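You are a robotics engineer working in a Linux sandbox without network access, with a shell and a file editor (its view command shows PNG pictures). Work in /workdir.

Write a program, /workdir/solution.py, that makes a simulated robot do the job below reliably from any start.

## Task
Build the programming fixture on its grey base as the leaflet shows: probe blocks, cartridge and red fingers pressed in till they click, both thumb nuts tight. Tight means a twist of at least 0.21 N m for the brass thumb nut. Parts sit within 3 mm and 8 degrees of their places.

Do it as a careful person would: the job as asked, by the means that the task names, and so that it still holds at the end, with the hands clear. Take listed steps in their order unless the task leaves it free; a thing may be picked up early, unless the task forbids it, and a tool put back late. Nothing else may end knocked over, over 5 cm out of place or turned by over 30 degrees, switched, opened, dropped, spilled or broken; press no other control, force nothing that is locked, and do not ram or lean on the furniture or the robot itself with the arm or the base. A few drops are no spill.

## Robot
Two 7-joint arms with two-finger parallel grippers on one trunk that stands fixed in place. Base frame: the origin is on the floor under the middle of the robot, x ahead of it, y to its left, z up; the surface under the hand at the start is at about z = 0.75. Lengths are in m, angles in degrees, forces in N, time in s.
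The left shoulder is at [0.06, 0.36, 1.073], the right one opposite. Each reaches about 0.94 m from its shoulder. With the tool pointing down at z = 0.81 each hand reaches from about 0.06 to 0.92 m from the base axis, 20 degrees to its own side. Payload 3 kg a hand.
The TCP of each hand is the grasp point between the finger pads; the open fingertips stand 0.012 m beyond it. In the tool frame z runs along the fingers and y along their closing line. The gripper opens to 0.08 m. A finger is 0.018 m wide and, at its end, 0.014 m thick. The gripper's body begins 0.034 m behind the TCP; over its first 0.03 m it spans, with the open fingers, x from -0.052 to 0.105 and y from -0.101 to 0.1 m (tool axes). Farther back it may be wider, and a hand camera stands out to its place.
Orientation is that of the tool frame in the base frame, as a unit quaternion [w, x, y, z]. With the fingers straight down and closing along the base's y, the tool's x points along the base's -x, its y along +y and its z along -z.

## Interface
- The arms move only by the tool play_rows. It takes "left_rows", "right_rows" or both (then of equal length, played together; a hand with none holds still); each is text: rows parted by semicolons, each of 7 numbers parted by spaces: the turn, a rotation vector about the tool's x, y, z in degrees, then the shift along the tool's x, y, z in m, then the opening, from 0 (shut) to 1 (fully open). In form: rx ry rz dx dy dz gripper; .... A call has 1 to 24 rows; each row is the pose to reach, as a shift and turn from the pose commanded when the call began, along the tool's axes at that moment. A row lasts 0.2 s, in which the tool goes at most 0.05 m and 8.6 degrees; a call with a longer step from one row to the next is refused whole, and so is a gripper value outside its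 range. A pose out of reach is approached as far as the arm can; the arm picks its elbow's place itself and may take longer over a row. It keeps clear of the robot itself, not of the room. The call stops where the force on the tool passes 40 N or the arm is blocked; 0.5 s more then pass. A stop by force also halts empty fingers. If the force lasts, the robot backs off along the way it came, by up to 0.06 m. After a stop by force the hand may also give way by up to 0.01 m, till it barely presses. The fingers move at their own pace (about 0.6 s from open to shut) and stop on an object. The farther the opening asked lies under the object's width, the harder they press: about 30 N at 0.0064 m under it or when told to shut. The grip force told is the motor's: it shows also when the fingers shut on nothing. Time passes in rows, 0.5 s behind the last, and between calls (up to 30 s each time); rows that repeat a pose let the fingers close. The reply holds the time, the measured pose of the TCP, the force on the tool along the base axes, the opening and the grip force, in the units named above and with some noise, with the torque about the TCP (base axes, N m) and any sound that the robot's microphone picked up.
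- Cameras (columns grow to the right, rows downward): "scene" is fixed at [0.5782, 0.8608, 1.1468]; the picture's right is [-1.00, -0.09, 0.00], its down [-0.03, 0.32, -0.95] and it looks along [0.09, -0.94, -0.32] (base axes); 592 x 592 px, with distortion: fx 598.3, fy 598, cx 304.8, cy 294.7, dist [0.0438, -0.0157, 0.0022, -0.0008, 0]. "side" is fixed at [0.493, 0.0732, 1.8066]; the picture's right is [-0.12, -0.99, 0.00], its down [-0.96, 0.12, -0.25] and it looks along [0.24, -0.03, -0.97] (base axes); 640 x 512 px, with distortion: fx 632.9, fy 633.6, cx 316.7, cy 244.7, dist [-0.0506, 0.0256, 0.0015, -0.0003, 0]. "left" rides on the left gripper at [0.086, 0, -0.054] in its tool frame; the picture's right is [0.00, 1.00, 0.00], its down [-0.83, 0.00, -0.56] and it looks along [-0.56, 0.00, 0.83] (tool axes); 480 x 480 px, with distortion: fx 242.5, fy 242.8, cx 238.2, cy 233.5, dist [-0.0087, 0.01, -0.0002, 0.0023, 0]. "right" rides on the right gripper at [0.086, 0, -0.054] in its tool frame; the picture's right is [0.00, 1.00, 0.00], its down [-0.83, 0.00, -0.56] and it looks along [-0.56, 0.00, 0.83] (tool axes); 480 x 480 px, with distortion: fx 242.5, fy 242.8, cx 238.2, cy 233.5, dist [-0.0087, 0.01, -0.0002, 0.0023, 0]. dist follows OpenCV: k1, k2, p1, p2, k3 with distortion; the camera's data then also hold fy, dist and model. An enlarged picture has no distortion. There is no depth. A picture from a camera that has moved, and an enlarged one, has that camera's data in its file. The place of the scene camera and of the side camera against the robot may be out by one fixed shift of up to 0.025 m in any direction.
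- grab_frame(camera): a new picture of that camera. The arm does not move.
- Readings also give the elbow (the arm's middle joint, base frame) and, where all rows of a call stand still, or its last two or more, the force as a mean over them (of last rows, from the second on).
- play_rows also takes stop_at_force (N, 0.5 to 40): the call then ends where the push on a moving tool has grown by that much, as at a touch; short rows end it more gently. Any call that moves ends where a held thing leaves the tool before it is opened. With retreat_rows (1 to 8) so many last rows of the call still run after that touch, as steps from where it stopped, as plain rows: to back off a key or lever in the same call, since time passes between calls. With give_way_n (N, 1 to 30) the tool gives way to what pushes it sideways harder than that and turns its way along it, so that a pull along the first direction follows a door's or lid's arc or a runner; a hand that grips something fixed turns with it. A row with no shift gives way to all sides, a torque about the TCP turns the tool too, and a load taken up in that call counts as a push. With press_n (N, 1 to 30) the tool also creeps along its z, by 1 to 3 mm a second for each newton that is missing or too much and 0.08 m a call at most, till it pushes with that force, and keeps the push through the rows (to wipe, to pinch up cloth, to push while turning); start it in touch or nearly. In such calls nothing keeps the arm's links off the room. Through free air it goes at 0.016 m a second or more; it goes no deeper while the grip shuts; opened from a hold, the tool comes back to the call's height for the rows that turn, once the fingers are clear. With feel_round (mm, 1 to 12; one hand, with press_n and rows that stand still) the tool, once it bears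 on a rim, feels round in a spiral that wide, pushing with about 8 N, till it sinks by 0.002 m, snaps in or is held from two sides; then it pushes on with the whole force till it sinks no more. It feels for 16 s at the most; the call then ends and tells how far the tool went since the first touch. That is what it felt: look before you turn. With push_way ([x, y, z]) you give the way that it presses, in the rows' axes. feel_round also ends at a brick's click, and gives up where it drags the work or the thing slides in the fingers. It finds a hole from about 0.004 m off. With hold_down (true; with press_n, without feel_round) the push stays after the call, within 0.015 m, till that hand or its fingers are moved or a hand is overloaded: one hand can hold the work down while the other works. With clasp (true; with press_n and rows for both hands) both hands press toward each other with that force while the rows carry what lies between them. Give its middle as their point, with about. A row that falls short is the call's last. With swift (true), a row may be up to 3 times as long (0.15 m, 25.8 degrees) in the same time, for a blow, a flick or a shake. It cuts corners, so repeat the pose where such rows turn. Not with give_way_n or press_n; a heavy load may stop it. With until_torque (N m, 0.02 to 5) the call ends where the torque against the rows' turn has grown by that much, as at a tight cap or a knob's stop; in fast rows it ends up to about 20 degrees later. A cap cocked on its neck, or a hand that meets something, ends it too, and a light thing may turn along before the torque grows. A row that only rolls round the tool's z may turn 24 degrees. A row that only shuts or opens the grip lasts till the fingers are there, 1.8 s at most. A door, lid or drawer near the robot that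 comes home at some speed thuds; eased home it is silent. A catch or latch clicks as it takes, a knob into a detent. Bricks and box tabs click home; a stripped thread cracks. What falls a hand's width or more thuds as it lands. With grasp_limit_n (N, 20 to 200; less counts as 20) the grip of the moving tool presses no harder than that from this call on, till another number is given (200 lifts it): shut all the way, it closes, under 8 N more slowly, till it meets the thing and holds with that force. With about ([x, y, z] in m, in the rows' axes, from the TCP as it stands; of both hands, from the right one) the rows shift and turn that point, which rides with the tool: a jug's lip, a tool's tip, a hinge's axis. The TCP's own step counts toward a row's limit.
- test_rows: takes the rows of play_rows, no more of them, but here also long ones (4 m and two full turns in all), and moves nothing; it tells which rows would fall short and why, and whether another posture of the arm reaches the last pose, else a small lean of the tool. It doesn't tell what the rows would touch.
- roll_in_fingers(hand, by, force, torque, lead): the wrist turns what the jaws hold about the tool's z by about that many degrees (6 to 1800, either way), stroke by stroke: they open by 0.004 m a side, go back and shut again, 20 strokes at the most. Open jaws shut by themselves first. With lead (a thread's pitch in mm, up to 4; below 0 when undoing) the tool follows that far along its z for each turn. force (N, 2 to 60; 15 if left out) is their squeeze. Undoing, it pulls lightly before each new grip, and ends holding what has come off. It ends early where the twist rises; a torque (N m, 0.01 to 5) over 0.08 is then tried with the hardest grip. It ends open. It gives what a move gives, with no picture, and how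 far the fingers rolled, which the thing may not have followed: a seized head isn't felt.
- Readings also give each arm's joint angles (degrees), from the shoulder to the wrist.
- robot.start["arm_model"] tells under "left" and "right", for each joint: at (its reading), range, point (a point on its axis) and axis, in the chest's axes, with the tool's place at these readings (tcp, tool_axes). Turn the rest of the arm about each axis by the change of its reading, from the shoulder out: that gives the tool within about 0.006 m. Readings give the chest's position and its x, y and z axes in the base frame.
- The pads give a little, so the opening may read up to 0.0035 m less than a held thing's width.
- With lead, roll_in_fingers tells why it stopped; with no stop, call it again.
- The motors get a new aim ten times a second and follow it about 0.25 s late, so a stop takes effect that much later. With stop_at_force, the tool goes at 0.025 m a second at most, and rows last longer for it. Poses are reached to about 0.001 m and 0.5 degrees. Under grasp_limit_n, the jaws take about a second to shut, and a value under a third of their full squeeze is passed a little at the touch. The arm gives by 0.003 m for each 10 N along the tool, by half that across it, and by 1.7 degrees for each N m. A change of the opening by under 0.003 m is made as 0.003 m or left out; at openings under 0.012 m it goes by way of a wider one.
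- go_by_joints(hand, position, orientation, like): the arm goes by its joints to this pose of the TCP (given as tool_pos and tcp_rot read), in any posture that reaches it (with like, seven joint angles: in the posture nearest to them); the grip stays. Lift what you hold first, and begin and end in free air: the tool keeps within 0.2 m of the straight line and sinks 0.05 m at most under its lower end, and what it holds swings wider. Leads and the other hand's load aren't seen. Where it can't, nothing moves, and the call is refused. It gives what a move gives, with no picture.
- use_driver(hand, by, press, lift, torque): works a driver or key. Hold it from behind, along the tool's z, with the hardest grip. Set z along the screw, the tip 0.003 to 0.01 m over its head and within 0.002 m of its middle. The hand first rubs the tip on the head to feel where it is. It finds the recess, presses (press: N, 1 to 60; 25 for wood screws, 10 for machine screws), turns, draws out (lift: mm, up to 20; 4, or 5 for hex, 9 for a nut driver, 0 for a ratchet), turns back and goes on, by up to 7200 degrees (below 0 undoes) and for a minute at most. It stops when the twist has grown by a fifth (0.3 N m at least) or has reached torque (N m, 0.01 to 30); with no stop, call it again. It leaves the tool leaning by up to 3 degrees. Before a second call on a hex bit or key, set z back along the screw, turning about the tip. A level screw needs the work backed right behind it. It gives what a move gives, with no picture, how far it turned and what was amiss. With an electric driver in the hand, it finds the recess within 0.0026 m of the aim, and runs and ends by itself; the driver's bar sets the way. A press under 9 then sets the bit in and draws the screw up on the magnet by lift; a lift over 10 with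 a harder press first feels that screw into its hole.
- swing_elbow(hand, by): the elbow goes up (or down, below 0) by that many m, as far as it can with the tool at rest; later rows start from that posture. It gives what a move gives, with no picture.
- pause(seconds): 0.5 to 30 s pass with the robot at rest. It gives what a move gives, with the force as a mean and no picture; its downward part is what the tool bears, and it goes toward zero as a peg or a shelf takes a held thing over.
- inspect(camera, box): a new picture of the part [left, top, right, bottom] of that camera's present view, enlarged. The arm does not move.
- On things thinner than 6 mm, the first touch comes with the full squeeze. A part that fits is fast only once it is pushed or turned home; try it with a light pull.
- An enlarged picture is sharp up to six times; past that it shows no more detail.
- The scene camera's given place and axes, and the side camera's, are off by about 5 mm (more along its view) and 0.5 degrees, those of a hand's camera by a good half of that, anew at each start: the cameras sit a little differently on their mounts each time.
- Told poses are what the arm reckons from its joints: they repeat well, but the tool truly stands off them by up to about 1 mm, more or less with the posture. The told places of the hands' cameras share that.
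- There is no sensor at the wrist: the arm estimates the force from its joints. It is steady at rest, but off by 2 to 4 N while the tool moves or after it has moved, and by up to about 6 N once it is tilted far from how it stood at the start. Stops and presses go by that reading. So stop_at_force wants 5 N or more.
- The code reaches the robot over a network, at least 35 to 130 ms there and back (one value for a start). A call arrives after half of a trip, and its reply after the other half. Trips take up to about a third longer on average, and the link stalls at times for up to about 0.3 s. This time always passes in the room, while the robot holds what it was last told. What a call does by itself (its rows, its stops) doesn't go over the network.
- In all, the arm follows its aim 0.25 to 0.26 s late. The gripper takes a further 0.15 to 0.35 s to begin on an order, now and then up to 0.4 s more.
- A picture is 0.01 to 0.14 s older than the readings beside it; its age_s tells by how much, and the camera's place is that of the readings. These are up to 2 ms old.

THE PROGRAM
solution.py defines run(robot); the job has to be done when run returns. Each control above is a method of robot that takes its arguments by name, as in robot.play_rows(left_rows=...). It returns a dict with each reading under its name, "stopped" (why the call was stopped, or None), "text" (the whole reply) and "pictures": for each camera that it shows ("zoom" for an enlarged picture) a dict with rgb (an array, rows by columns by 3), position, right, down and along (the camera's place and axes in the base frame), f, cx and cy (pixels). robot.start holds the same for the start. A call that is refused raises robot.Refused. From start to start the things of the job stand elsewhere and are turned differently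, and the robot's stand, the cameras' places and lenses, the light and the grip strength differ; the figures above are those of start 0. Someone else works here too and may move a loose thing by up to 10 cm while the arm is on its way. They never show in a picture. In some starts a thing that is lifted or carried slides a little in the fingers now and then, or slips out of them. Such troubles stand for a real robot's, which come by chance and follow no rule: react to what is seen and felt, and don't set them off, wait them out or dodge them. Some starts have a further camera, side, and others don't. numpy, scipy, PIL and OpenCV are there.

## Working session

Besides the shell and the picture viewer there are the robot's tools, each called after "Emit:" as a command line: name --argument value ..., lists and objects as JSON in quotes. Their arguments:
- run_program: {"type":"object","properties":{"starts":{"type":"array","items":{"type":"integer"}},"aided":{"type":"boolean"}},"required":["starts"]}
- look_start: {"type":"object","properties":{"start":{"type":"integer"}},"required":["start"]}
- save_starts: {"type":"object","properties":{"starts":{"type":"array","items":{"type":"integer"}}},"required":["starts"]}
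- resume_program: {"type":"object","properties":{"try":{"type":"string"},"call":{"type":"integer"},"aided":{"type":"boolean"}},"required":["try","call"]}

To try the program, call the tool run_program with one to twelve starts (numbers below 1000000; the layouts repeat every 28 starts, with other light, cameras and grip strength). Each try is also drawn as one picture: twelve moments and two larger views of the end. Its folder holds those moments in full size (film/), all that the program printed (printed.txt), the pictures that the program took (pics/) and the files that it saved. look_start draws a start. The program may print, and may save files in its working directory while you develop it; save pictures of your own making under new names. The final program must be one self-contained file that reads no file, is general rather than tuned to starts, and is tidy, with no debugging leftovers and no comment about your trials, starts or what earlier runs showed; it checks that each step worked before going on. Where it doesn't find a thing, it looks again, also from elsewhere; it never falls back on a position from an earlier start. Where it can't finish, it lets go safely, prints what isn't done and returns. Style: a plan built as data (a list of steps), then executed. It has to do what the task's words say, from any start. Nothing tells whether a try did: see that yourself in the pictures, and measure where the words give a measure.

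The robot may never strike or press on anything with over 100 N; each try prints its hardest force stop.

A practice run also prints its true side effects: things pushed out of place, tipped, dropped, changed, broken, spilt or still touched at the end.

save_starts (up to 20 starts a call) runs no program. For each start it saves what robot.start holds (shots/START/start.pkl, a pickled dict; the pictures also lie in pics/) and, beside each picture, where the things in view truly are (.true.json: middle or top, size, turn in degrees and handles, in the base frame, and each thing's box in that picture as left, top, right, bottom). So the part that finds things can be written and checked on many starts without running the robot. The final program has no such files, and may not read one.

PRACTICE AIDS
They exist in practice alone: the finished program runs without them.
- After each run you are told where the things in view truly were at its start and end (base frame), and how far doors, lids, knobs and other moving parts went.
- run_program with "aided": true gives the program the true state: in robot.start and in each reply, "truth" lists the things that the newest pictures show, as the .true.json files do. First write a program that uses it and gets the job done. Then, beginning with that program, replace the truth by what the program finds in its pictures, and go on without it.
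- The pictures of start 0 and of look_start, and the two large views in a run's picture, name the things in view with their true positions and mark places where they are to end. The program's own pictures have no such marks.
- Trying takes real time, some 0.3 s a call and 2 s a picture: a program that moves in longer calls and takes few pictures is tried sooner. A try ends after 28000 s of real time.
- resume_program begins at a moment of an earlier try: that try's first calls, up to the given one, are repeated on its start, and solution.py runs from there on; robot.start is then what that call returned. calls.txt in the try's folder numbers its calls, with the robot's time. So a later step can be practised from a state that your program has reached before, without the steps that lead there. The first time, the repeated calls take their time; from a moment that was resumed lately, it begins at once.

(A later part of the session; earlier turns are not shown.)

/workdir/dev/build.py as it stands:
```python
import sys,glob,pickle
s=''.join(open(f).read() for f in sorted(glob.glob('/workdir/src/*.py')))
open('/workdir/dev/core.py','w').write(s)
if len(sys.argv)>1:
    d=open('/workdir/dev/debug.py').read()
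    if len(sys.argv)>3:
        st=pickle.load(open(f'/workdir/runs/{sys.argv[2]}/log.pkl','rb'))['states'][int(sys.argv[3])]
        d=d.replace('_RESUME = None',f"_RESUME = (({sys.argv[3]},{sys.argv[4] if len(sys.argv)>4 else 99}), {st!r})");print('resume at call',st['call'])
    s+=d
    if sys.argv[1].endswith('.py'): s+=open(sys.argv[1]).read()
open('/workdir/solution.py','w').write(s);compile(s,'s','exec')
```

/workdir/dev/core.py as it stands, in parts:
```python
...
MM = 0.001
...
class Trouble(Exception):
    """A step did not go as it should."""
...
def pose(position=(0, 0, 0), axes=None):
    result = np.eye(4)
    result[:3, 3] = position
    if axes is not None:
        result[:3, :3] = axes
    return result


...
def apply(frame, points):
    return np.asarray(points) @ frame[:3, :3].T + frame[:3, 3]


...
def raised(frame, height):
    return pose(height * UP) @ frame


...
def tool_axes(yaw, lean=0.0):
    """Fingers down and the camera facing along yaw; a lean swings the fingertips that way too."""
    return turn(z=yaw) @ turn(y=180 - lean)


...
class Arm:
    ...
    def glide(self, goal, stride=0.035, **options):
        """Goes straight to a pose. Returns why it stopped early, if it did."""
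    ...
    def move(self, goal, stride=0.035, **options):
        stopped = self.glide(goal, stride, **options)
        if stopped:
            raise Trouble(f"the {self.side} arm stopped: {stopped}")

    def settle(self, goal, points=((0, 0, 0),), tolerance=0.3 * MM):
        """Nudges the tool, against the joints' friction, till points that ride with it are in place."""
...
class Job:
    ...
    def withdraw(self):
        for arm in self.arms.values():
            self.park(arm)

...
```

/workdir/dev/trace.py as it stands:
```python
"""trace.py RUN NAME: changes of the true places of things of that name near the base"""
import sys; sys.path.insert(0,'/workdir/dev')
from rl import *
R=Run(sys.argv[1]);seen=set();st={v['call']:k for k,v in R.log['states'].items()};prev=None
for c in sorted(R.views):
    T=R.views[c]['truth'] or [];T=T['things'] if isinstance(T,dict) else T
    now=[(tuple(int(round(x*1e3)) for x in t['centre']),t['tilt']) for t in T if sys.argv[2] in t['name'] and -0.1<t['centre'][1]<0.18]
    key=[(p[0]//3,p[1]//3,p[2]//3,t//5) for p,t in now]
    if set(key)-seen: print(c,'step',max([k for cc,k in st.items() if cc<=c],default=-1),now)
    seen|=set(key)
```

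```bash
cd /workdir; for r in 038 039; do echo $r $(grep -h " ends " runs/${r}_start12/log.txt | sed -e 's/ *ends//' -e 's/  */ /g' | tr '\n' ' '); done; python3 dev/trace.py 039_start12 pin | cut -c1-200 | tail -5; for r in runs/040_start*; do echo $r $(grep -A8 " ends " $r/log.txt | grep -E " ends |\] +tilt " | sed -e 's/^\[[0-9]*\] *//' -e 's/ends.* \([-0-9.]*\) *\]/| \1/' -e 's/  */ /g' -e 's/tilt /t/' | tr '\n' ' '); done
```

```text
038
039
693 step 9 [((750, 81, 802), 0), ((790, 63, 802), 0), ((790, -1, 802), 0), ((749, 16, 806), 0)]
701 step 9 [((750, 81, 802), 0), ((790, 63, 802), 0), ((790, -2, 802), 0), ((749, 16, 802), 0)]
744 step 9 [((750, 80, 802), 0), ((789, 62, 802), 0), ((790, -2, 802), 0), ((749, 16, 802), 0)]
861 step 9 [((749, 80, 802), 0), ((789, 62, 802), 0), ((789, -2, 802), 0), ((749, 16, 802), 0)]
927 step 9 [((757, 89, 805), 90), ((778, 59, 802), 93), ((887, 25, 761), 62), ((751, 18, 802), 0)]
runs/040_start28 | 0.52 fit#153 lies_level nest plate 1 q=0.99 [769.67 39.91 798.13] yaw -90.36 t0.1 d [ 0.06 -0.23 0.3 ] [ 0.08 0. -0.09] true-err [-0.33 -0.09 1.13] tilt 0 fit#154 lies_level nest plate 1 q=0.99 [769.6 39.93 798.18] yaw -90.36 t0.0 d [ 0.05 -0.55 -0.27] [ 4.03 0. -0.09] true-err [-0.4 -0.07 1.18] tilt 0 fit#155 lies_level nest plate 1 q=0.99 [769.6 39.93 798.18] yaw -90.36 t0.0 d [ 0.05 -0.06 -0.27] [-3.96 0. -0.09] true-err [-0.4 -0.07 1.18] tilt 0 fit#156 lies_level nest plate 1 q=0.65 [770.47 40.06 799.13] yaw -90.25 t7.5 d [-0.08 -0.05 -0.07] [1.5 0. 0.02] true-err [0.47 0.06 2.13] tilt 0 fit#157 lies_level nest plate 1 q=0.66 [770.72 39.92 798.77] yaw -90.39 t4.1 d [ 0.06 1.42 -0.43] [-4.95 0. -0.12] true-err [ 0.72 -0.08 1.77] tilt 0 t0.08 fit#158 lies_level nest plate 1 q=0.99 [769.97 39.9 797.83] yaw -90.33 t0.0 d [ 0.07 -0.08 0.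 ] [ 0. -0. -0.06] true-err [-0.03 -0.1 0.83] tilt 0 | 0.93 fit#252 lies_level nest plate 1 q=0.98 [769.28 39.84 797.93] yaw -89.77 t0.0 d [-0.01 -0.76 0.1 ] [-0.01 0. 0.64] true-err [-0.72 -0.16 0.93] tilt 0 fit#253 lies_level nest plate 1 q=0.98 [769.25 39.86 797.96] yaw -89.78 t0.0 d [-0.04 -1.04 -0.49] [3.95 0. 0.63] true-err [-0.75 -0.14 0.96] tilt 0 fit#254 lies_level nest plate 1 q=0.98 [769.23 39.88 797.98] yaw -89.75 t0.1 d [-0.06 -0.57 -0.48] [-4.05 0. 0.66] true-err [-0.77 -0.12 0.98] tilt 0 fit#255 lies_level nest plate 1 q=0.59 [770.35 39.86 798.65] yaw -90.07 t6.9 d [-0.04 -0.3 -0.55] [ 2.07 -0. 0.34] true-err [ 0.35 -0.14 1.65] tilt 0 fit#256 lies_level nest plate 1 q=0.78 [770.73 40.63 798.65] yaw -89.77 t7.2 d [-0.82 1.29 -0.55] [-1.82 -0. 0.64] true-err [0.73 0.63 1.65] tilt 0 t0.01 fit#257 lies_level nest plate 1 q=0.98 [769.37 39.76 797.83] yaw -89.76 t0.0 d [-0.67 -0.06 0. ] [ 0. -0. 0.64] true-err [-0.63 -0.24 0.83] tilt 0 | 0.19 fit#280 lies_level nest plate 1 q=0.94 [769.38 39.57 798.18] yaw -90.11 t2.5 d [ 0.42 -0.2 0.35] [ 2.51 0. -0.37] true-err [ 0.38 -0.43 1.18] tilt 2 fit#281 lies_level nest plate 1 q=0.60 [770.78 39.73 799. ] yaw -89.94 t4.9 d [0.26 0.96 0.55] [-0.93 0. -0.2 ] true-err [ 1.78 -0.27 2. ] tilt 2 fit#282 lies_level nest plate 1 q=0.93 [769.3 39.59 798.24] yaw -90.11 t2.5 d [ 0.4 -0.03 -0.22] [-1.49 0. -0.38] true-err [ 0.3 -0.41 1.24] tilt 2 fit#283 lies_level nest plate 1 q=0.58 [770.15 39.73 799.32] yaw -89.94 t5.1 d [ 0.27 -0.03 0.12] [ 3.94 0. -0.2 ] true-err [ 1.15 -0.27 2.32] tilt 2 fit#284 lies_level nest plate 1 q=0.77 [769.99 39.78 799.19] yaw -90.20 t6.0 d [ 0.21 1.03 -0.01] [-3.04 0. -0.47] true-err [ 0.99 -0.22 2.19] tilt 2 t2.51 | 0.85 fit#296 lies_level nest plate 1 q=0.97 [768.81 40.16 797.89] yaw -90.04 t0.3 d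 [-0.1 -0.4 0.05] [ 0.31 0. -0.05] true-err [-0.19 0.16 0.89] tilt 0 fit#297 lies_level nest plate 1 q=0.96 [768.69 40.17 797.95] yaw -90.04 t0.3 d [-0.11 -0.77 -0.5 ] [ 4.27 0. -0.04] true-err [-0.31 0.17 0.95] tilt 0 fit#298 lies_level nest plate 1 q=0.96 [768.71 40.17 797.94] yaw -90.04 t0.3 d [-0.11 -0.26 -0.51] [-3.71 0. -0.05] true-err [-0.29 0.17 0.94] tilt 0 fit#299 lies_level nest plate 1 q=0.66 [769.83 40.41 799.21] yaw -90.63 t7.4 d [-0.35 0. 0.01] [ 1.57 0. -0.64] true-err [0.83 0.41 2.21] tilt 0 fit#300 lies_level nest plate 1 q=0.60 [769.91 40.35 799.69] yaw -90.09 t6.2 d [-0.29 1.31 0.49] [-2.75 0. -0.1 ] true-err [0.91 0.35 2.69] tilt 0 t0.31 fit#301 lies_level nest plate 1 q=0.96 [768.76 40.14 797.83] yaw -89.98 t0.0 d [-0.45 0.08 0. ] [-0. -0. 0.01] true-err [-0.24 0.14 0.83] tilt 0 | 1.16 fit#325 lies_level nest plate 1 q=0.94 [768.98 40.25 797.78] yaw -89.99 t0.4 d [-0.04 -0.06 -0.05] [ 0.43 -0. 0.04] true-err [-0.02 0.25 0.78] tilt 0 fit#326 lies_level nest plate 1 q=0.93 [768.72 40.26 797.88] yaw -90.00 t0.4 d [-0.05 -0.57 -0.57] [ 4.37 -0. 0.04] true-err [-0.28 0.26 0.88] tilt 0 fit#327 lies_level nest plate 1 q=0.94 [768.77 40.25 797.87] yaw -89.99 t0.4 d [-0.04 -0.03 -0.58] [-3.59 -0. 0.04] true-err [-0.23 0.25 0.87] tilt 0 fit#328 lies_level nest plate 1 q=0.74 [769.59 40.21 799.18] yaw -89.49 t8.1 d [-0.01 -0.06 -0.02] [ 0.92 -0. 0.55] true-err [0.59 0.21 2.18] tilt 0 fit#329 lies_level nest plate 1 q=0.72 [768.95 40.72 798.83] yaw -90.00 t2.7 d [-0.51 0.51 -0.37] [-6.25 0. 0.03] true-err [-0.05 0.72 1.83] tilt 0 t0.43 fit#330 lies_level nest plate 1 q=0.92 [768.53 40.26 797.83] yaw -90.06 t0.0 d [-0.51 0.05 0. ] [ 0. -0. -0.03] true-err [-0.47 0.26 0.83] tilt 0
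runs/040_start29 | 0.75 fit#154 lies_level nest plate 1 q=0.98 [768.49 40.13 796.51] yaw 89.79 t0.3 d [ 0.05 0.2 -0.04] [-0.25 -0. 0.08] true-err [-1.51 -0.87 -0.49] tilt 0 fit#155 lies_level nest plate 1 q=0.98 [768.37 40.11 796.59] yaw 89.80 t0.2 d [ 0.04 0.07 -0.58] [ 3.78 -0. 0.09] true-err [-1.63 -0.89 -0.41] tilt 0 fit#156 lies_level nest plate 1 q=0.98 [768.35 40.12 796.6 ] yaw 89.79 t0.2 d [ 0.04 0.58 -0.57] [-4.2 -0. 0.07] true-err [-1.65 -0.88 -0.4 ] tilt 0 fit#157 lies_level nest plate 1 q=0.64 [768.8 39.75 797.7 ] yaw 89.84 t3.8 d [-0.32 -0.72 -0.22] [5.24 0. 0.13] true-err [-1.2 -1.25 0.7 ] tilt 0 fit#158 lies_level nest plate 1 q=0.66 [769.02 39.85 797.89] yaw 90.21 t8.2 d [-0.22 0.28 -0.03] [-0.77 0. 0.5 ] true-err [-0.98 -1.15 0.89] tilt 0 t0.22 fit#159 lies_level nest plate 1 q=0.98 [768.36 40.14 796.55] yaw 89.77 t0.0 d [-0.32 0.06 0. ] [ 0. -0. 0.06] true-err [-1.64 -0.86 -0.45] tilt 0 | fit#181 lies_level nest plate 1 q=0.97 [768.93 40.11 796.53] yaw 89.90 t0.4 d [-0.03 -0.05 -0.02] [-0.41 0. -0.09] true-err [-1.07 -0.89 -0.47] tilt 0 fit#182 lies_level nest plate 1 q=0.98 [768.79 40.14 796.6 ] yaw 89.89 t0.4 d [ 0. -0.16 -0.57] [ 3.63 0. -0.09] true-err [-1.21 -0.86 -0.4 ] tilt 0 fit#183 lies_level nest plate 1 q=0.97 [768.77 40.14 796.6 ] yaw 89.91 t0.4 d [ 0. 0.35 -0.56] [-4.36 0. -0.08] true-err [-1.23 -0.86 -0.4 ] tilt 0 fit#184 lies_level nest plate 1 q=0.68 [768.79 40.25 797.38] yaw 89.88 t2.2 d [ 0.11 -0.52 -0.54] [ 6.84 0. -0.11] true-err [-1.21 -0.75 0.38] tilt 0 fit#185 lies_level nest plate 1 q=0.57 [769.72 40.47 798. ] yaw 90.14 t8.5 d [ 0.34 -0.23 0.09] [-0.52 0. 0.15] true-err [-0.28 -0.53 1. ] tilt 0 t0.38 fit#186 lies_level nest plate 1 q=0.96 [768.68 40.1 796.55] yaw 89.97 t0.0 d [-0.2 -0.03 0. ] [-0. -0. -0.01] true-err [-1.32 -0.9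 -0.45] tilt 0 | 0.13 fit#209 lies_level nest plate 1 q=0.63 [769.05 40.01 796.44] yaw 89.72 t0.1 d [-0.22 0.15 -0.1 ] [ 0.15 0. -0.02] true-err [-0.95 0.01 -0.56] tilt 0 fit#210 lies_level nest plate 1 q=0.72 [768.01 40.07 796.69] yaw 90.82 t3.0 d [-0.16 0.94 -0.48] [0.99 0. 1.08] true-err [-1.99 0.07 -0.31] tilt 0 fit#211 lies_level nest plate 1 q=0.80 [770.77 40. 796.43] yaw 90.87 t1.4 d [-0.22 -1.32 -0.74] [-2.65 0. 1.14] true-err [ 0.77 -0. -0.57] tilt 0 fit#212 lies_level nest plate 1 q=0.65 [770.4 40.44 797.59] yaw 89.81 t8.8 d [ 0.23 -1.81 -0.32] [0.2 0. 0.07] true-err [0.4 0.44 0.59] tilt 0 fit#213 lies_level nest plate 1 q=0.42 [768.92 40.36 798.13] yaw 88.94 t9.5 d [0.14 0.89 0.21] [ 0.5 -0. -0.79] true-err [-1.08 0.36 1.13] tilt 0 t1.35 fit#214 lies_level nest plate 1 q=0.63 [768.93 40.06 796.55] yaw 89.75 t0.0 d [-0.27 -0.16 -0. ] [-0. 0. 0.01] true-err [-1.07 0.06 -0.45] tilt 0 | 0.45 fit#238 lies_level nest plate 1 q=0.95 [768.38 39.41 796.48] yaw 90.08 t0.1 d [-0.34 0.18 -0.07] [-0.09 -0. 0.13] true-err [-1.62 -0.59 -0.52] tilt 0 fit#239 lies_level nest plate 1 q=0.79 [768.97 39.53 796.93] yaw 90.07 t2.1 d [-0.23 -0.65 -0.24] [1.93 0. 0.12] true-err [-1.03 -0.47 -0.07] tilt 0 fit#240 lies_level nest plate 1 q=0.95 [768.17 39.49 796.59] yaw 90.07 t0.0 d [-0.26 0.63 -0.58] [-4. 0. 0.13] true-err [-1.83 -0.51 -0.41] tilt 0 fit#241 lies_level nest plate 1 q=0.60 [769.53 39.56 798.67] yaw 90.06 t7.2 d [-0.19 -1.58 0.76] [1.83 0. 0.12] true-err [-0.47 -0.44 1.67] tilt 0 fit#242 lies_level nest plate 1 q=0.69 [768.8 39.49 797.76] yaw 90.14 t7.7 d [-0.26 0.37 -0.15] [-1.29 0. 0.19] true-err [-1.2 -0.51 0.76] tilt 0 t0.09 fit#243 lies_level nest plate 1 q=0.95 [768.23 39.47 796.55] yaw 90.09 t0.0 d [-0.33 -0.29 -0. ] [-0. -0. 0.14] true-err [-1.77 -0.53 -0.45] tilt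 0
runs/040_start30 | fit#142 lies_level nest plate 1 q=0.99 [769. 39.84 796.41] yaw 90.02 t0.2 d [-0.24 -0.03 -0.1 ] [-0.2 -0. 0.05] true-err [-1. -0.16 -0.59] tilt 0 fit#143 lies_level nest plate 1 q=0.99 [768.84 39.81 796.51] yaw 90.03 t0.2 d [-0.27 -0.12 -0.61] [ 3.84 -0. 0.05] true-err [-1.16 -0.19 -0.49] tilt 0 fit#144 lies_level nest plate 1 q=0.99 [768.79 39.79 796.54] yaw 90.02 t0.1 d [-0.28 0.42 -0.58] [-4.13 -0. 0.04] true-err [-1.21 -0.21 -0.46] tilt 0 fit#145 lies_level nest plate 1 q=0.92 [767.94 39.43 797.1 ] yaw 90.04 t0.2 d [-0.64 0.41 -0.78] [9.2 0. 0.07] true-err [-2.06 -0.57 0.1 ] tilt 0 fit#146 lies_level nest plate 1 q=0.70 [769.6 39.77 797.78] yaw 90.45 t7.9 d [-0.31 -0.02 -0.09] [-1.06 0. 0.48] true-err [-0.4 -0.23 0.78] tilt 0 t0.2 fit#147 lies_level nest plate 1 q=0.99 [768.81 39.81 796.5 ] yaw 90.00 t0.0 d [-0.16 -0.26 -0. ] [ 0. -0. 0.02] true-err [-1.19 -0.19 -0.5 ] tilt 0 | 0.43 fit#169 lies_level nest plate 1 q=0.95 [769.41 39.93 796.41] yaw 90.02 t0.3 d [ 0.22 0.13 -0.09] [-0.33 0. -0.02] true-err [-0.59 -0.07 -0.59] tilt 0 fit#170 lies_level nest plate 1 q=0.95 [769.29 39.94 796.47] yaw 90.02 t0.3 d [ 0.24 0.01 -0.65] [ 3.7 0. -0.02] true-err [-0.71 -0.06 -0.53] tilt 0 fit#171 lies_level nest plate 1 q=0.95 [769.26 39.94 796.48] yaw 90.03 t0.3 d [ 0.24 0.52 -0.64] [-4.28 0. -0.01] true-err [-0.74 -0.06 -0.52] tilt 0 fit#172 lies_level nest plate 1 q=0.63 [770.31 40.56 798.15] yaw 89.99 t5.7 d [ 0.86 -1.38 0.27] [ 3.31 0. -0.06] true-err [0.31 0.56 1.15] tilt 0 fit#173 lies_level nest plate 1 q=0.64 [770.18 40.16 797.82] yaw 89.51 t7.6 d [ 0.46 -0.02 -0.05] [-1.44 -0. -0.54] true-err [0.18 0.16 0.82] tilt 0 t0.33 fit#174 lies_level nest plate 1 q=0.95 [769.11 39.92 796.5 ] yaw 90.11 t0.0 d [-0.43 0.22 0. ] [-0. -0. 0.07] true-err [-0.89 -0.08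 -0.5 ] tilt 0 | fit#217 lies_level nest plate 1 q=0.64 [769.63 40.33 796.4 ] yaw 89.77 t0.1 d [ 0.24 0.08 -0.1 ] [-0.09 0. -0.07] true-err [-1.37 0.33 -0.6 ] tilt 0 fit#218 lies_level nest plate 1 q=0.78 [768.66 40.31 796.7 ] yaw 90.73 t2.8 d [ 0.22 0.8 -0.43] [ 1.16 -0. 0.89] true-err [-2.34 0.31 -0.3 ] tilt 0 fit#219 lies_level nest plate 1 q=0.88 [771.17 40.25 796.26] yaw 90.81 t1.2 d [ 0.17 -1.22 -0.87] [-2.84 0. 0.98] true-err [ 0.17 0.25 -0.74] tilt 0 fit#220 lies_level nest plate 1 q=0.64 [769.34 40.52 797.93] yaw 90.56 t8.8 d [ 0.43 -0.25 0.06] [0.23 0. 0.72] true-err [-1.66 0.52 0.93] tilt 0 fit#221 lies_level nest plate 1 q=0.48 [769.58 40.52 797.73] yaw 89.74 t6.7 d [ 0.44 0.73 -0.14] [-2.32 -0. -0.1 ] true-err [-1.42 0.52 0.73] tilt 0 t1.16 fit#222 lies_level nest plate 1 q=0.65 [769.49 40.48 796.5 ] yaw 89.77 t0.0 d [-0.21 0.39 -0. ] [ 0. -0. -0.07] true-err [-1.51 0.48 -0.5 ] tilt 0 | 0.23 fit#246 lies_level nest plate 1 q=0.93 [769.13 40.79 796.44] yaw 89.99 t0.1 d [ 0.44 0.05 -0.07] [-0.1 -0. 0.06] true-err [-1.87 -0.21 -0.56] tilt 0 fit#247 lies_level nest plate 1 q=0.94 [768.91 40.75 796.56] yaw 90.00 t0.0 d [ 0.41 0.02 -0.56] [3.96 0. 0.07] true-err [-2.09 -0.25 -0.44] tilt 0 fit#248 lies_level nest plate 1 q=0.94 [768.85 40.75 796.58] yaw 90.00 t0.0 d [ 0.4 0.57 -0.54] [-4. 0. 0.07] true-err [-2.15 -0.25 -0.42] tilt 0 fit#249 lies_level nest plate 1 q=0.64 [769.76 40.78 798.18] yaw 89.99 t5.1 d [ 0.43 -1.2 0.31] [3.88 0. 0.06] true-err [-1.24 -0.22 1.18] tilt 0 fit#250 lies_level nest plate 1 q=0.72 [769.48 40.8 797.79] yaw 90.18 t7.6 d [ 0.45 0.31 -0.08] [-1.37 0. 0.25] true-err [-1.52 -0.2 0.79] tilt 0 t0.0 fit#251 lies_level nest plate 1 q=0.94 [768.97 40.77 796.5 ] yaw 90.00 t0.0 d [-0.21 0.43 -0. ] [ 0. -0. 0.07] true-err [-2.03 -0.23 -0.5 ] tilt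 0
runs/040_start31 | 0.24 fit#149 lies_level nest plate 1 q=1.00 [769.52 39.09 797.09] yaw -89.98 t0.1 d [-0.14 -0.1 -0.04] [0.08 0. 0.01] true-err [-0.48 0.09 0.09] tilt 0 fit#150 lies_level nest plate 1 q=0.99 [769.43 39.08 797.15] yaw -89.98 t0.0 d [-0.14 -0.44 -0.6 ] [4.03 0. 0.01] true-err [-0.57 0.08 0.15] tilt 0 fit#151 lies_level nest plate 1 q=0.99 [769.45 39.08 797.14] yaw -89.98 t0.1 d [-0.14 0.07 -0.61] [-3.95 0. 0.01] true-err [-0.55 0.08 0.14] tilt 0 fit#152 lies_level nest plate 1 q=0.65 [770.1 39.13 798.28] yaw -89.84 t7.5 d [-0.18 -0.13 -0.21] [ 1.46 -0. 0.15] true-err [0.1 0.13 1.28] tilt 0 fit#153 lies_level nest plate 1 q=0.58 [770.37 39.12 798.88] yaw -89.98 t6.1 d [-0.18 1.36 0.38] [-2.88 -0. 0.01] true-err [0.37 0.12 1.88] tilt 0 t0.08 fit#154 lies_level nest plate 1 q=0.99 [769.44 39.08 797.13] yaw -89.97 t0.0 d [-0.18 0.14 -0. ] [ 0. -0. 0.02] true-err [-0.56 0.08 0.13] tilt 0 | 0.35 fit#186 lies_level nest plate 1 q=0.97 [768.81 39.13 797.35] yaw -90.02 t0.0 d [ 0.15 -0.34 0.23] [-0.03 0. 0.19] true-err [-0.19 0.13 0.35] tilt 0 fit#187 lies_level nest plate 1 q=0.97 [768.75 39.18 797.4 ] yaw -90.03 t0.1 d [ 0.1 -0.65 -0.34] [3.92 0. 0.18] true-err [-0.25 0.18 0.4 ] tilt 0 fit#188 lies_level nest plate 1 q=0.97 [768.74 39.19 797.41] yaw -90.01 t0.1 d [ 0.09 -0.17 -0.34] [-4.08 0. 0.2 ] true-err [-0.26 0.19 0.41] tilt 0 fit#189 lies_level nest plate 1 q=0.65 [770. 39.18 798.11] yaw -90.21 t7.1 d [ 0.1 0.24 -0.39] [ 1.94 -0. 0.01] true-err [1. 0.18 1.11] tilt 0 fit#190 lies_level nest plate 1 q=0.78 [771.24 41.11 798.22] yaw -90.04 t9.9 d [-1.84 2.7 -0.28] [0.93 0. 0.17] true-err [2.24 2.11 1.22] tilt 0 t0.03 fit#191 lies_level nest plate 1 q=0.99 [769.03 38.99 797.13] yaw -90.02 t0.0 d [-0.12 -0.29 0. ] [ 0. -0. 0.2] true-err [ 0.03 -0.01 0.13] tilt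 0 | 0.46 fit#214 lies_level nest plate 1 q=0.96 [768.61 39.15 797.17] yaw -90.04 t0.3 d [-0.04 -0.01 0.04] [ 0.33 -0. -0.09] true-err [-0.39 0.15 0.17] tilt 0 fit#215 lies_level nest plate 1 q=0.95 [768.4 39.22 797.27] yaw -90.02 t0.3 d [-0.12 -0.46 -0.48] [ 4.26 -0. -0.07] true-err [-0.6 0.22 0.27] tilt 0 fit#216 lies_level nest plate 1 q=0.95 [768.42 39.23 797.26] yaw -90.03 t0.3 d [-0.12 0.05 -0.48] [-3.72 -0. -0.08] true-err [-0.58 0.23 0.26] tilt 0 fit#217 lies_level nest plate 1 q=0.68 [769.46 39.5 798.58] yaw -90.63 t7.5 d [-0.39 0.23 0.08] [ 1.54 0. -0.68] true-err [0.46 0.5 1.58] tilt 0 fit#218 lies_level nest plate 1 q=0.65 [769.44 39.89 799.04] yaw -90.09 t5.8 d [-0.79 1.43 0.54] [-3.21 -0. -0.14] true-err [0.44 0.89 2.04] tilt 0 t0.33 fit#219 lies_level nest plate 1 q=0.96 [768.47 39.11 797.13] yaw -90.02 t0.0 d [-0.14 0. 0. ] [-0. -0. -0.08] true-err [-0.53 0.11 0.13] tilt 0 | 0.48 fit#243 lies_level nest plate 1 q=0.96 [768.68 38.81 797.13] yaw -89.99 t0.2 d [ 0.35 -0.01 0.01] [0.2 0. 0.15] true-err [-0.32 -0.19 0.13] tilt 0 fit#244 lies_level nest plate 1 q=0.96 [768.5 38.84 797.25] yaw -89.99 t0.1 d [ 0.32 -0.43 -0.5 ] [4.13 0. 0.14] true-err [-0.5 -0.16 0.25] tilt 0 fit#245 lies_level nest plate 1 q=0.96 [768.52 38.83 797.24] yaw -89.98 t0.2 d [ 0.33 0.07 -0.51] [-3.85 0. 0.16] true-err [-0.48 -0.17 0.24] tilt 0 fit#246 lies_level nest plate 1 q=0.70 [769.37 38.75 798.51] yaw -89.50 t8.0 d [0.41 0.07 0.01] [ 1.05 -0. 0.64] true-err [ 0.37 -0.25 1.51] tilt 0 fit#247 lies_level nest plate 1 q=0.94 [767.46 40.07 797.94] yaw -89.95 t0.3 d [-0.9 -0.63 -0.56] [-9.27 -0. 0.19] true-err [-1.54 1.07 0.94] tilt 0 t0.2 fit#248 lies_level nest plate 1 q=0.96 [768.62 38.83 797.13] yaw -90.00 t0.0 d [-0.07 -0.33 0. ] [ 0. -0. 0.13] true-err [-0.38 -0.17 0.13] tilt 0
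< truncated lines 13-15 >
...ilt 0 fit#762 lies_level nest plate 1 q=0.66 [768.45 39.54 798.52] yaw 90.53 t8.1 d [-0.37 0.5 -0.13] [-0.92 0. 0.4 ] true-err [-0.55 0.54 1.52] tilt 0 t0.27 fit#763 lies_level nest plate 1 q=0.96 [767.64 39.65 797.28] yaw 90.04 t0.0 d [-0.7 -0.25 -0. ] [ 0. -0. -0.09] true-err [-1.36 0.65 0.28] tilt 0 | 0.69 fit#1039 lies_level nest plate 1 q=0.97 [768.07 40.7 797.49] yaw 90.11 t1.5 d [ 0.26 -0.67 0.21] [-1.54 0. -0.01] true-err [-0.93 0.7 0.49] tilt 1 fit#1040 lies_level nest plate 1 q=0.96 [767.95 40.7 797.55] yaw 90.11 t1.5 d [ 0.26 -0.8 -0.35] [ 2.49 0. -0.01] true-err [-1.05 0.7 0.55] tilt 1 fit#1041 lies_level nest plate 1 q=0.96 [767.92 40.7 797.56] yaw 90.11 t1.5 d [ 0.26 -0.29 -0.34] [-5.49 0. -0. ] true-err [-1.08 0.7 0.56] tilt 1 fit#1042 lies_level nest plate 1 q=0.66 [768.1 40.81 798.59] yaw 90.06 t4.2 d [ 0.37 -1.32 -0.06] [ 4.81 0. -0.05] true-err [-0.9 0.81 1.59] tilt 1 fit#1043 lies_level nest plate 1 q=0.63 [768.73 40.76 798.97] yaw 90.10 t7.5 d [ 0.32 -0.73 0.32] [-1.54 0. -0.02] true-err [-0.27 0.76 1.97] tilt 1 t1.54 | 0.36 fit#1055 lies_level nest plate 1 q=0.98 [768.25 40.89 797.45] yaw 90.01 t2.7 d [ 0.24 -0.09 0.17] [-2.71 -0. -0.11] true-err [-0.75 0.89 0.45] tilt 2 fit#1056 lies_level nest plate 1 q=0.97 [768.13 40.91 797.52] yaw 90.01 t2.7 d [ 0.26 -0.22 -0.38] [ 1.33 -0. -0.11] true-err [-0.87 0.91 0.52] tilt 2 fit#1057 lies_level nest plate 1 q=0.72 [769.7 41.01 798.45] yaw 89.47 t5.3 d [ 0.36 -1.3 0.56] [ 1.3 -0. -0.65] true-err [0.7 1.01 1.45] tilt 2 fit#1058 lies_level nest plate 1 q=0.71 [768.89 41.09 798.63] yaw 89.96 t6.7 d [ 0.43 -1.34 -0.02] [ 2.32 -0. -0.16] true-err [-0.11 1.09 1.63] tilt 2 fit#1059 lies_level nest plate 1 q=0.71 [768.98 41.12 798.82] yaw 89.56 t5.6 d [ 0.46 -0.21 0.17] [-3.4 -0. -0.57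] true-err [-0.02 1.12 1.82] tilt 2 t2.71 | 0.68 fit#1071 lies_level nest plate 1 q=0.97 [767.98 40.64 797.19] yaw 90.08 t0.4 d [-0.08 0.08 -0.09] [-0.42 0. -0.05] true-err [-1.02 0.64 0.19] tilt 0 fit#1072 lies_level nest plate 1 q=0.96 [767.85 40.66 797.26] yaw 90.08 t0.4 d [-0.06 -0.04 -0.64] [ 3.61 0. -0.05] true-err [-1.15 0.66 0.26] tilt 0 fit#1073 lies_level nest plate 1 q=0.96 [767.83 40.66 797.27] yaw 90.09 t0.4 d [-0.06 0.47 -0.63] [-4.37 0. -0.04] true-err [-1.17 0.66 0.27] tilt 0 fit#1074 lies_level nest plate 1 q=0.65 [768.44 41.38 798.63] yaw 90.06 t4.5 d [ 0.66 -0.99 -0.02] [ 4.5 -0. -0.07] true-err [-0.56 1.38 1.63] tilt 0 fit#1075 lies_level nest plate 1 q=0.67 [768.94 40.95 798.63] yaw 90.13 t8.4 d [ 0.23 -0.27 -0.01] [-0.64 0. 0. ] true-err [-0.06 0.95 1.63] tilt 0 t0.42 fit#1076 lies_level nest plate 1 q=0.96 [767.66 40.66 797.28] yaw 90.18 t0.0 d [-0.4 -0.06 0. ] [-0. -0. 0.05] true-err [-1.34 0.66 0.28] tilt 0
runs/040_start35 | fit#135 lies_level nest plate 1 q=0.97 [768.98 40.39 797.7 ] yaw -89.84 t0.1 d [-0.1 0.03 0.17] [0.08 0. 0.08] true-err [-1.02 0.39 0.7 ] tilt 0 fit#136 lies_level nest plate 1 q=0.97 [768.83 40.33 797.8 ] yaw -89.84 t0.0 d [-0.04 -0.36 -0.35] [3.98 0. 0.08] true-err [-1.17 0.33 0.8 ] tilt 0 fit#137 lies_level nest plate 1 q=0.98 [768.87 40.35 797.78] yaw -89.83 t0.0 d [-0.06 0.17 -0.37] [-3.98 0. 0.09] true-err [-1.13 0.35 0.78] tilt 0 fit#138 lies_level nest plate 1 q=0.64 [769.59 40.38 798.81] yaw -89.63 t7.7 d [-0.09 0.03 -0.08] [ 1.33 -0. 0.29] true-err [-0.41 0.38 1.81] tilt 0 fit#139 lies_level nest plate 1 q=0.60 [770.85 40.36 799.21] yaw -90.25 t9.6 d [-0.07 2.51 0.31] [ 0.56 0. -0.33] true-err [0.85 0.36 2.21] tilt 0 t0.02 fit#140 lies_level nest plate 1 q=0.98 [769.13 40.38 797.53] yaw -89.81 t0.0 d [0.19 0.09 0.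 ] [ 0. -0. 0.11] true-err [-0.87 0.38 0.53] tilt 0 | 0.78 fit#162 lies_level nest plate 1 q=0.96 [768.65 40.83 797.85] yaw -90.00 t0.2 d [-0.13 -0.72 0.32] [-0.17 0. -0.07] true-err [-0.35 0.83 0.85] tilt 0 fit#163 lies_level nest plate 1 q=0.95 [768.57 40.86 797.92] yaw -90.00 t0.3 d [-0.16 -1.05 -0.23] [ 3.75 0. -0.06] true-err [-0.43 0.86 0.92] tilt 0 fit#164 lies_level nest plate 1 q=0.96 [768.6 40.86 797.91] yaw -90.00 t0.2 d [-0.16 -0.53 -0.24] [-4.21 0. -0.06] true-err [-0.4 0.86 0.91] tilt 0 fit#165 lies_level nest plate 1 q=0.37 [769.37 40.93 798.96] yaw -90.57 t8.8 d [-0.24 -0.62 0.06] [ 0.18 0. -0.64] true-err [0.37 0.93 1.96] tilt 0 fit#166 lies_level nest plate 1 q=0.77 [769.7 41.15 798.6 ] yaw -90.01 t6.0 d [-0.45 0.93 -0.3 ] [-2.98 -0. -0.07] true-err [0.7 1.15 1.6 ] tilt 0 t0.17 fit#167 lies_level nest plate 1 q=0.98 [768.93 40.72 797.53] yaw -90.00 t0.0 d [-0.45 0.02 0. ] [ 0. -0. -0.06] true-err [-0.07 0.72 0.53] tilt 0 | 0.44 fit#190 lies_level nest plate 1 q=0.94 [768.26 40.82 797.49] yaw -90.04 t0.4 d [ 0.03 0.34 -0.04] [ 0.36 -0. -0.05] true-err [-0.74 0.82 0.49] tilt 0 fit#191 lies_level nest plate 1 q=0.93 [768.11 40.85 797.57] yaw -90.04 t0.3 d [ 0.01 -0.05 -0.59] [ 4.31 -0. -0.05] true-err [-0.89 0.85 0.57] tilt 0 fit#192 lies_level nest plate 1 q=0.93 [768.14 40.84 797.55] yaw -90.05 t0.3 d [ 0.01 0.47 -0.6 ] [-3.66 -0. -0.06] true-err [-0.86 0.84 0.55] tilt 0 fit#193 lies_level nest plate 1 q=0.71 [768.92 41.42 799.09] yaw -90.71 t7.5 d [-0.57 0.39 0.19] [ 1.5 0. -0.72] true-err [-0.08 1.42 2.09] tilt 0 fit#194 lies_level nest plate 1 q=0.60 [769.49 41.5 799.73] yaw -90.10 t7.4 d [-0.65 2.19 0.83] [-1.6 -0. -0.11] true-err [0.49 1.5 2.73] tilt 0 t0.36 fit#195 lies_level nest plate 1 q=0.93 [767.98 40.82 797.53] yaw -90.01 t0.0 d [ 0.07 -0.03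 0. ] [-0. -0. -0.02] true-err [-1.02 0.82 0.53] tilt 0 | 0.62 fit#219 lies_level nest plate 1 q=0.96 [768.72 40.49 798.03] yaw -90.07 t3.8 d [0.35 0.51 0.5 ] [ 3.82 0. -0.01] true-err [-0.28 0.49 0.03] tilt 4 fit#220 lies_level nest plate 1 q=0.65 [769.72 40.58 798.87] yaw -90.32 t3.9 d [0.26 1.27 0.72] [ 0.08 0. -0.26] true-err [0.72 0.58 0.87] tilt 4 fit#221 lies_level nest plate 1 q=0.96 [768.41 40.45 798.23] yaw -90.07 t3.7 d [0.4 0.45 0.08] [-0.33 0. -0.01] true-err [-0.59 0.45 0.23] tilt 4 fit#222 lies_level nest plate 1 q=0.68 [768.09 40.75 798.56] yaw -89.52 t8.2 d [ 0.09 -0.73 -0.34] [ 0.79 -0. 0.54] true-err [-0.91 0.75 0.56] tilt 4 fit#223 lies_level nest plate 1 q=0.93 [768.06 40.45 798.46] yaw -90.07 t3.5 d [ 0.4 0.47 -0.44] [-5.48 0. -0.01] true-err [-0.94 0.45 0.46] tilt 4 t3.82 | 0.71 fit#235 lies_level nest plate 1 q=0.94 [768.18 40.12 797.55] yaw -90.09 t0.2 d [0.33 0.54 0.02] [0.22 0. 0.04] true-err [-0.82 0.12 0.55] tilt 0 fit#236 lies_level nest plate 1 q=0.93 [767.76 40.12 797.83] yaw -90.09 t0.0 d [ 0.32 -0.13 -0.32] [4.05 0. 0.03] true-err [-1.24 0.12 0.83] tilt 0 fit#237 lies_level nest plate 1 q=0.92 [767.82 40.12 797.8 ] yaw -90.08 t0.1 d [ 0.32 0.41 -0.35] [-3.91 0. 0.04] true-err [-1.18 0.12 0.8 ] tilt 0 fit#238 lies_level nest plate 1 q=0.74 [768.5 39.92 799.06] yaw -89.55 t8.5 d [0.53 0.24 0.16] [ 0.55 -0. 0.57] true-err [-0.5 -0.08 2.06] tilt 0 fit#239 lies_level nest plate 1 q=0.64 [768.29 39.86 798.85] yaw -90.05 t3.5 d [ 0.58 1.26 -0.05] [-5.52 0. 0.07] true-err [-0.71 -0.14 1.85] tilt 0 t0.22 fit#240 lies_level nest plate 1 q=0.95 [768.13 40.13 797.53] yaw -90.10 t0.0 d [ 0.48 -0.32 0. ] [ 0. -0. 0.03] true-err [-0.87 0.13 0.53] tilt 0
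runs/040_start36 | 0.49 fit#139 lies_level nest plate 1 q=0.99 [769.45 39.99 796.79] yaw 90.03 t0.2 d [0.05 0.05 0.16] [-0.21 -0. 0.27] true-err [-0.55 -0.01 -0.21] tilt 0 fit#140 lies_level nest plate 1 q=0.99 [769.34 39.97 796.86] yaw 90.04 t0.2 d [ 0.04 -0.08 -0.39] [ 3.82 -0. 0.28] true-err [-0.66 -0.03 -0.14] tilt 0 fit#141 lies_level nest plate 1 q=0.99 [769.34 39.99 796.86] yaw 90.01 t0.2 d [ 0.06 0.41 -0.39] [-4.17 -0. 0.25] true-err [-0.66 -0.01 -0.14] tilt 0 fit#142 lies_level nest plate 1 q=0.67 [769.66 39.75 797.65] yaw 90.07 t2.7 d [-0.18 -0.77 -0.35] [6.27 0. 0.31] true-err [-0.34 -0.25 0.65] tilt 0 fit#143 lies_level nest plate 1 q=0.65 [770.23 39.76 798.07] yaw 90.48 t8.0 d [-0.17 -0.12 0.07] [-1.01 0. 0.72] true-err [ 0.23 -0.24 1.07] tilt 0 t0.21 fit#144 lies_level nest plate 1 q=1.00 [769.6 39.99 796.63] yaw 89.98 t0.0 d [0.1 0.06 0. ] [ 0. -0. 0.22] true-err [-0.4 -0.01 -0.37] tilt 0 | 0.64 fit#166 lies_level nest plate 1 q=0.94 [769.45 40.2 796.68] yaw 89.97 t0.5 d [ 0.12 -0.29 0.05] [-0.47 -0. -0.19] true-err [-0.55 0.2 -0.32] tilt 0 fit#167 lies_level nest plate 1 q=0.78 [769.97 40.36 797.32] yaw 89.90 t2.7 d [ 0.28 -1.05 0.07] [ 1.34 -0. -0.26] true-err [-0.03 0.36 0.32] tilt 0 fit#168 lies_level nest plate 1 q=0.94 [769.26 40.2 796.76] yaw 89.99 t0.4 d [ 0.12 0.15 -0.49] [-4.42 -0. -0.18] true-err [-0.74 0.2 -0.24] tilt 0 fit#169 lies_level nest plate 1 q=0.43 [768.72 40.48 798.05] yaw 90.14 t10.7 d [ 0.4 -0.17 0.05] [-1.74 -0. -0.03] true-err [-1.28 0.48 1.05] tilt 0 fit#170 lies_level nest plate 1 q=0.58 [769.71 40.12 797.97] yaw 90.18 t9.2 d [ 0.04 0.06 -0.03] [ 0.24 -0. 0.02] true-err [-0.29 0.12 0.97] tilt 0 t0.48 fit#171 lies_level nest plate 1 q=0.90 [769.21 40.18 796.63] yaw 89.98 t0.0 d [0.04 0.1 0. ] [ 0. -0. -0.19] true-err [-0.79 0.18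 -0.37] tilt 0 | -0.06 fit#195 lies_level nest plate 1 q=0.97 [769.3 40.39 796.83] yaw 89.95 t0.1 d [0.31 0.7 0.2 ] [ 0.07 -0. 0.18] true-err [-0.7 0.39 -0.17] tilt 0 fit#196 lies_level nest plate 1 q=0.80 [770.4 40.71 797.12] yaw 89.96 t3.9 d [ 0.63 -0.64 -0.13] [ 0.15 -0. 0.19] true-err [0.4 0.71 0.12] tilt 0 fit#197 lies_level nest plate 1 q=0.97 [769.24 40.43 796.87] yaw 89.95 t0.1 d [ 0.35 1.01 -0.38] [-3.88 -0. 0.18] true-err [-0.76 0.43 -0.13] tilt 0 fit#198 lies_level nest plate 1 q=0.78 [771.55 41.95 797.74] yaw 89.98 t9.7 d [ 1.88 -2.15 -0.26] [-0.73 0. 0.21] true-err [1.55 1.95 0.74] tilt 0 fit#199 lies_level nest plate 1 q=0.39 [770.17 40.59 797.76] yaw 89.52 t7.5 d [ 0.51 0.44 -0.24] [-1.47 -0. -0.26] true-err [0.17 0.59 0.76] tilt 0 t0.12 fit#200 lies_level nest plate 1 q=0.96 [769.5 40.28 796.63] yaw 89.96 t0.0 d [-0.5 0.2 0. ] [ 0. -0. 0.19] true-err [-0.5 0.28 -0.37] tilt 0 | 0.39 fit#224 lies_level nest plate 1 q=0.96 [768.58 40.1 796.78] yaw 89.92 t0.1 d [ 0.1 -0.09 0.15] [-0.09 -0. 0.14] true-err [-1.42 0.1 -0.22] tilt 0 fit#225 lies_level nest plate 1 q=0.97 [768.49 40.11 796.83] yaw 89.93 t0.1 d [ 0.11 -0.25 -0.42] [ 3.94 -0. 0.15] true-err [-1.51 0.11 -0.17] tilt 0 fit#226 lies_level nest plate 1 q=0.97 [768.44 40.12 796.85] yaw 89.92 t0.0 d [ 0.12 0.29 -0.4 ] [-4.02 -0. 0.14] true-err [-1.56 0.12 -0.15] tilt 0 fit#227 lies_level nest plate 1 q=0.59 [769.32 40.17 798.33] yaw 89.93 t4.9 d [ 0.17 -1.44 0.33] [4.05 0. 0.15] true-err [-0.68 0.17 1.33] tilt 0 fit#228 lies_level nest plate 1 q=0.70 [769.41 40.14 798.14] yaw 89.30 t7.6 d [ 0.14 -0.31 0.14] [-1.36 -0. -0.48] true-err [-0.59 0.14 1.14] tilt 0 t0.02 fit#229 lies_level nest plate 1 q=0.96 [768.73 40.02 796.63] yaw 89.93 t0.0 d [0.24 0.02 0. ] [ 0. -0. 0.15] true-err [-1.27 0.02 -0.37] tilt 0
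runs/040_start37 | fit#140 lies_level nest plate 1 q=0.96 [769.62 39.5 797.67] yaw -90.19 t0.2 d [-0.19 0.53 -0.04] [ 0.22 0. -0.07] true-err [-0.38 0.5 0.67] tilt 0 fit#141 lies_level nest plate 1 q=0.96 [769.53 39.47 797.74] yaw -90.18 t0.2 d [-0.16 0.19 -0.59] [ 4.16 -0. -0.06] true-err [-0.47 0.47 0.74] tilt 0 fit#142 lies_level nest plate 1 q=0.96 [769.54 39.47 797.74] yaw -90.19 t0.2 d [-0.16 0.69 -0.6 ] [-3.83 0. -0.07] true-err [-0.46 0.47 0.74] tilt 0 fit#143 lies_level nest plate 1 q=0.66 [769.61 39.59 799.13] yaw -89.98 t8.0 d [-0.28 -0.1 0.04] [ 1.01 -0. 0.14] true-err [-0.39 0.59 2.13] tilt 0 fit#144 lies_level nest plate 1 q=0.64 [771.02 39.47 799.51] yaw -90.15 t8.5 d [-0.16 2.54 0.43] [-0.5 -0. -0.04] true-err [1.02 0.47 2.51] tilt 0 t0.22 fit#145 lies_level nest plate 1 q=0.97 [769.5 39.48 797.71] yaw -90.17 t0.0 d [0.41 0.17 0. ] [-0. -0. -0.05] true-err [-0.5 0.48 0.71] tilt 0 | 0.32 fit#167 lies_level nest plate 1 q=0.93 [768.56 40.26 798.04] yaw -90.14 t0.2 d [-0.64 -0.62 0.32] [-0.23 0. 0.1 ] true-err [-0.44 0.26 1.04] tilt 0 fit#168 lies_level nest plate 1 q=0.93 [768.5 40.3 798.09] yaw -90.14 t0.3 d [-0.68 -0.93 -0.24] [3.71 0. 0.1 ] true-err [-0.5 0.3 1.09] tilt 0 fit#169 lies_level nest plate 1 q=0.93 [768.52 40.3 798.08] yaw -90.14 t0.3 d [-0.68 -0.42 -0.25] [-4.26 0. 0.11] true-err [-0.48 0.3 1.08] tilt 0 fit#170 lies_level nest plate 1 q=0.58 [769.27 39.05 798.88] yaw -90.44 t7.5 d [ 0.57 -0.52 -0.2 ] [ 1.45 0. -0.2 ] true-err [ 0.27 -0.95 1.88] tilt 0 fit#171 lies_level nest plate 1 q=0.75 [769.98 40.4 798.71] yaw -90.14 t6.6 d [-0.79 1.41 -0.37] [-2.37 -0. 0.1 ] true-err [0.98 0.4 1.71] tilt 0 t0.23 fit#172 lies_level nest plate 1 q=0.97 [768.88 40.07 797.71] yaw -90.12 t0.0 d [-0.3 0.45 0. ] [-0. -0. 0.12] true-err [-0.12 0.07 0.71] tilt 0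 | 0.74 fit#195 lies_level nest plate 1 q=0.95 [768.83 40.02 797.85] yaw -90.00 t0.5 d [-0.15 0.09 0.13] [ 0.53 -0. -0.02] true-err [-0.17 0.02 0.85] tilt 0 fit#196 lies_level nest plate 1 q=0.95 [768.71 40.02 797.91] yaw -90.00 t0.5 d [-0.16 -0.27 -0.42] [ 4.49 -0. -0.01] true-err [-0.29 0.02 0.91] tilt 0 fit#197 lies_level nest plate 1 q=0.95 [768.73 40.02 797.9 ] yaw -90.01 t0.5 d [-0.16 0.25 -0.43] [-3.48 -0. -0.02] true-err [-0.27 0.02 0.9 ] tilt 0 fit#198 lies_level nest plate 1 q=0.54 [769.43 40.38 799.15] yaw -89.97 t7.2 d [-0.52 0.09 0.07] [ 1.81 -0. 0.02] true-err [0.43 0.38 2.15] tilt 0 fit#199 lies_level nest plate 1 q=0.68 [769.5 40.25 799.02] yaw -90.11 t4.3 d [-0.38 1.38 -0.06] [-4.65 0. -0.13] true-err [0.5 0.25 2.02] tilt 0 t0.53 fit#200 lies_level nest plate 1 q=0.89 [768.71 39.94 797.71] yaw -89.99 t0.0 d [-0.03 0.08 0. ] [ 0. -0. -0.] true-err [-0.29 -0.06 0.71] tilt 0 | 0.82 fit#224 lies_level nest plate 1 q=0.93 [768.3 39.65 797.93] yaw -89.96 t0.9 d [0.11 0.02 0.22] [ 0.85 -0. 0.13] true-err [-0.7 -0.35 0.93] tilt 0 fit#225 lies_level nest plate 1 q=0.94 [768.07 39.69 798.03] yaw -89.97 t0.8 d [ 0.07 -0.46 -0.3 ] [ 4.79 -0. 0.12] true-err [-0.93 -0.31 1.03] tilt 0 fit#226 lies_level nest plate 1 q=0.77 [768.92 39.61 798.52] yaw -89.98 t2.9 d [0.15 0.89 0.19] [-1.12 -0. 0.1 ] true-err [-0.08 -0.39 1.52] tilt 0 fit#227 lies_level nest plate 1 q=0.55 [768.43 39.98 798.54] yaw -89.94 t10.8 d [-0.22 -0.46 -0.54] [-1.83 -0. 0.14] true-err [-0.57 -0.02 1.54] tilt 0 fit#228 lies_level nest plate 1 q=0.79 [768.23 40.33 798.93] yaw -89.91 t3.0 d [-0.56 0.56 -0.16] [-6. -0. 0.17] true-err [-0.77 0.33 1.93] tilt 0 t0.79 fit#229 lies_level nest plate 1 q=0.84 [768.03 39.75 797.71] yaw -89.98 t0.0 d [-0.25 -0.02 0. ] [-0. -0. 0.11] true-err [-0.97 -0.25 0.71] tilt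 0
```

```bash
cd /workdir; sed -n '756,760p' runs/040_start34/calls.txt | cut -c1-250; ls runs/040_start34
```

```text
756 858.3 s play_rows
757 859.2 s play_rows
758 860.0 s play_rows
759 860.9 s play_rows
760 861.8 s play_rows
calls.txt
film
film.png
log.pkl
log.txt
pics
printed.txt
solution.py
```

```bash
cd /workdir && grep -h "route" runs/040_start3[14]/log.txt | grep "width 0.009" | head -8 | sed 's/.*lean/lean/' | cut -c1-60
cat > dev/x_fric.py <<'E'

def _x(self):
    arm = self.arms['right']; self.withdraw(); out = {}
    for name, (x, y, yaw, lean) in dict(A=(0.787, 0.062, 20, 20), D=(0.75, 0.017, 10, 4)).items():
        G = pose((x, y, 0.885), tool_axes(yaw, lean)); pt = [(0, 0, 0.02)]
        err = lambda h: ((apply(arm.tool, pt) - apply(raised(G, h * MM), pt))[0] / MM)
        for rep in range(4):
            for mode in ('1', '2.5', '5', 'guide', 'guideh'):
                arm.move(raised(G, 0.04) @ pose((0.004 * (rep - 1.5), 0.003 * (-1) ** rep, 0)), 0.01); arm.move(raised(G, 0.022), 0.01); rec = []
                if mode[0] != 'g':
                    arm.settle(raised(G, 10.5 * MM), pt, 0.2 * MM); rec.append(err(10.5))
                    for h in np.arange(10.5 - float(mode), 0.4, -float(mode)):
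                        arm.glide(raised(arm.tool, -err(h)[2] * MM), 1.2 * MM, stop_at_force=7); rec.append(err(h))
                else:
                    for h in (19, 16, 13, 10.5, 8, 5.5, 3, 0.5):
                        e = err(h) * MM * ([0.8, 0.8, 1] if mode == 'guide' else [0.4, 0.4, 1] if h < 15 else 1)
                        arm.glide(pose(-e) @ arm.tool, 1.2 * MM, stop_at_force=7); rec.append(err(h))
                out.setdefault((name, mode), []).append(np.array(rec))
    _pk.dump(out, open('fric.pkl', 'wb')); raise Trouble('done')
Job.prepare = _x; Job.undone = lambda s: []
E
python3 dev/build.py dev/x_fric.py
```

```text
lean 20 yaw 10 -> 20 slack 25 at [ 0.42 -2.36 24.31]
lean 24 yaw 10 -> -40 slack 21 at [ 0.49 -2.8  24.52]
lean 12 yaw 10 -> 10 slack 25 at [ 0.25 -1.43 23.7 ]
lean 4 yaw 20 -> -10 slack 32 at [ 0.17 -0.46 22.83]
lean 8 yaw 10 -> -10 slack 41 at [ 0.17 -0.96 23.3 ]
lean 12 yaw 21 -> 10 slack 26 at [ 0.5  -1.37 23.7 ]
lean 20 yaw 10 -> -40 slack 18 at [ 0.42 -2.36 24.31]
lean 24 yaw 10 -> 20 slack 35 at [ 0.49 -2.8  24.52]
```

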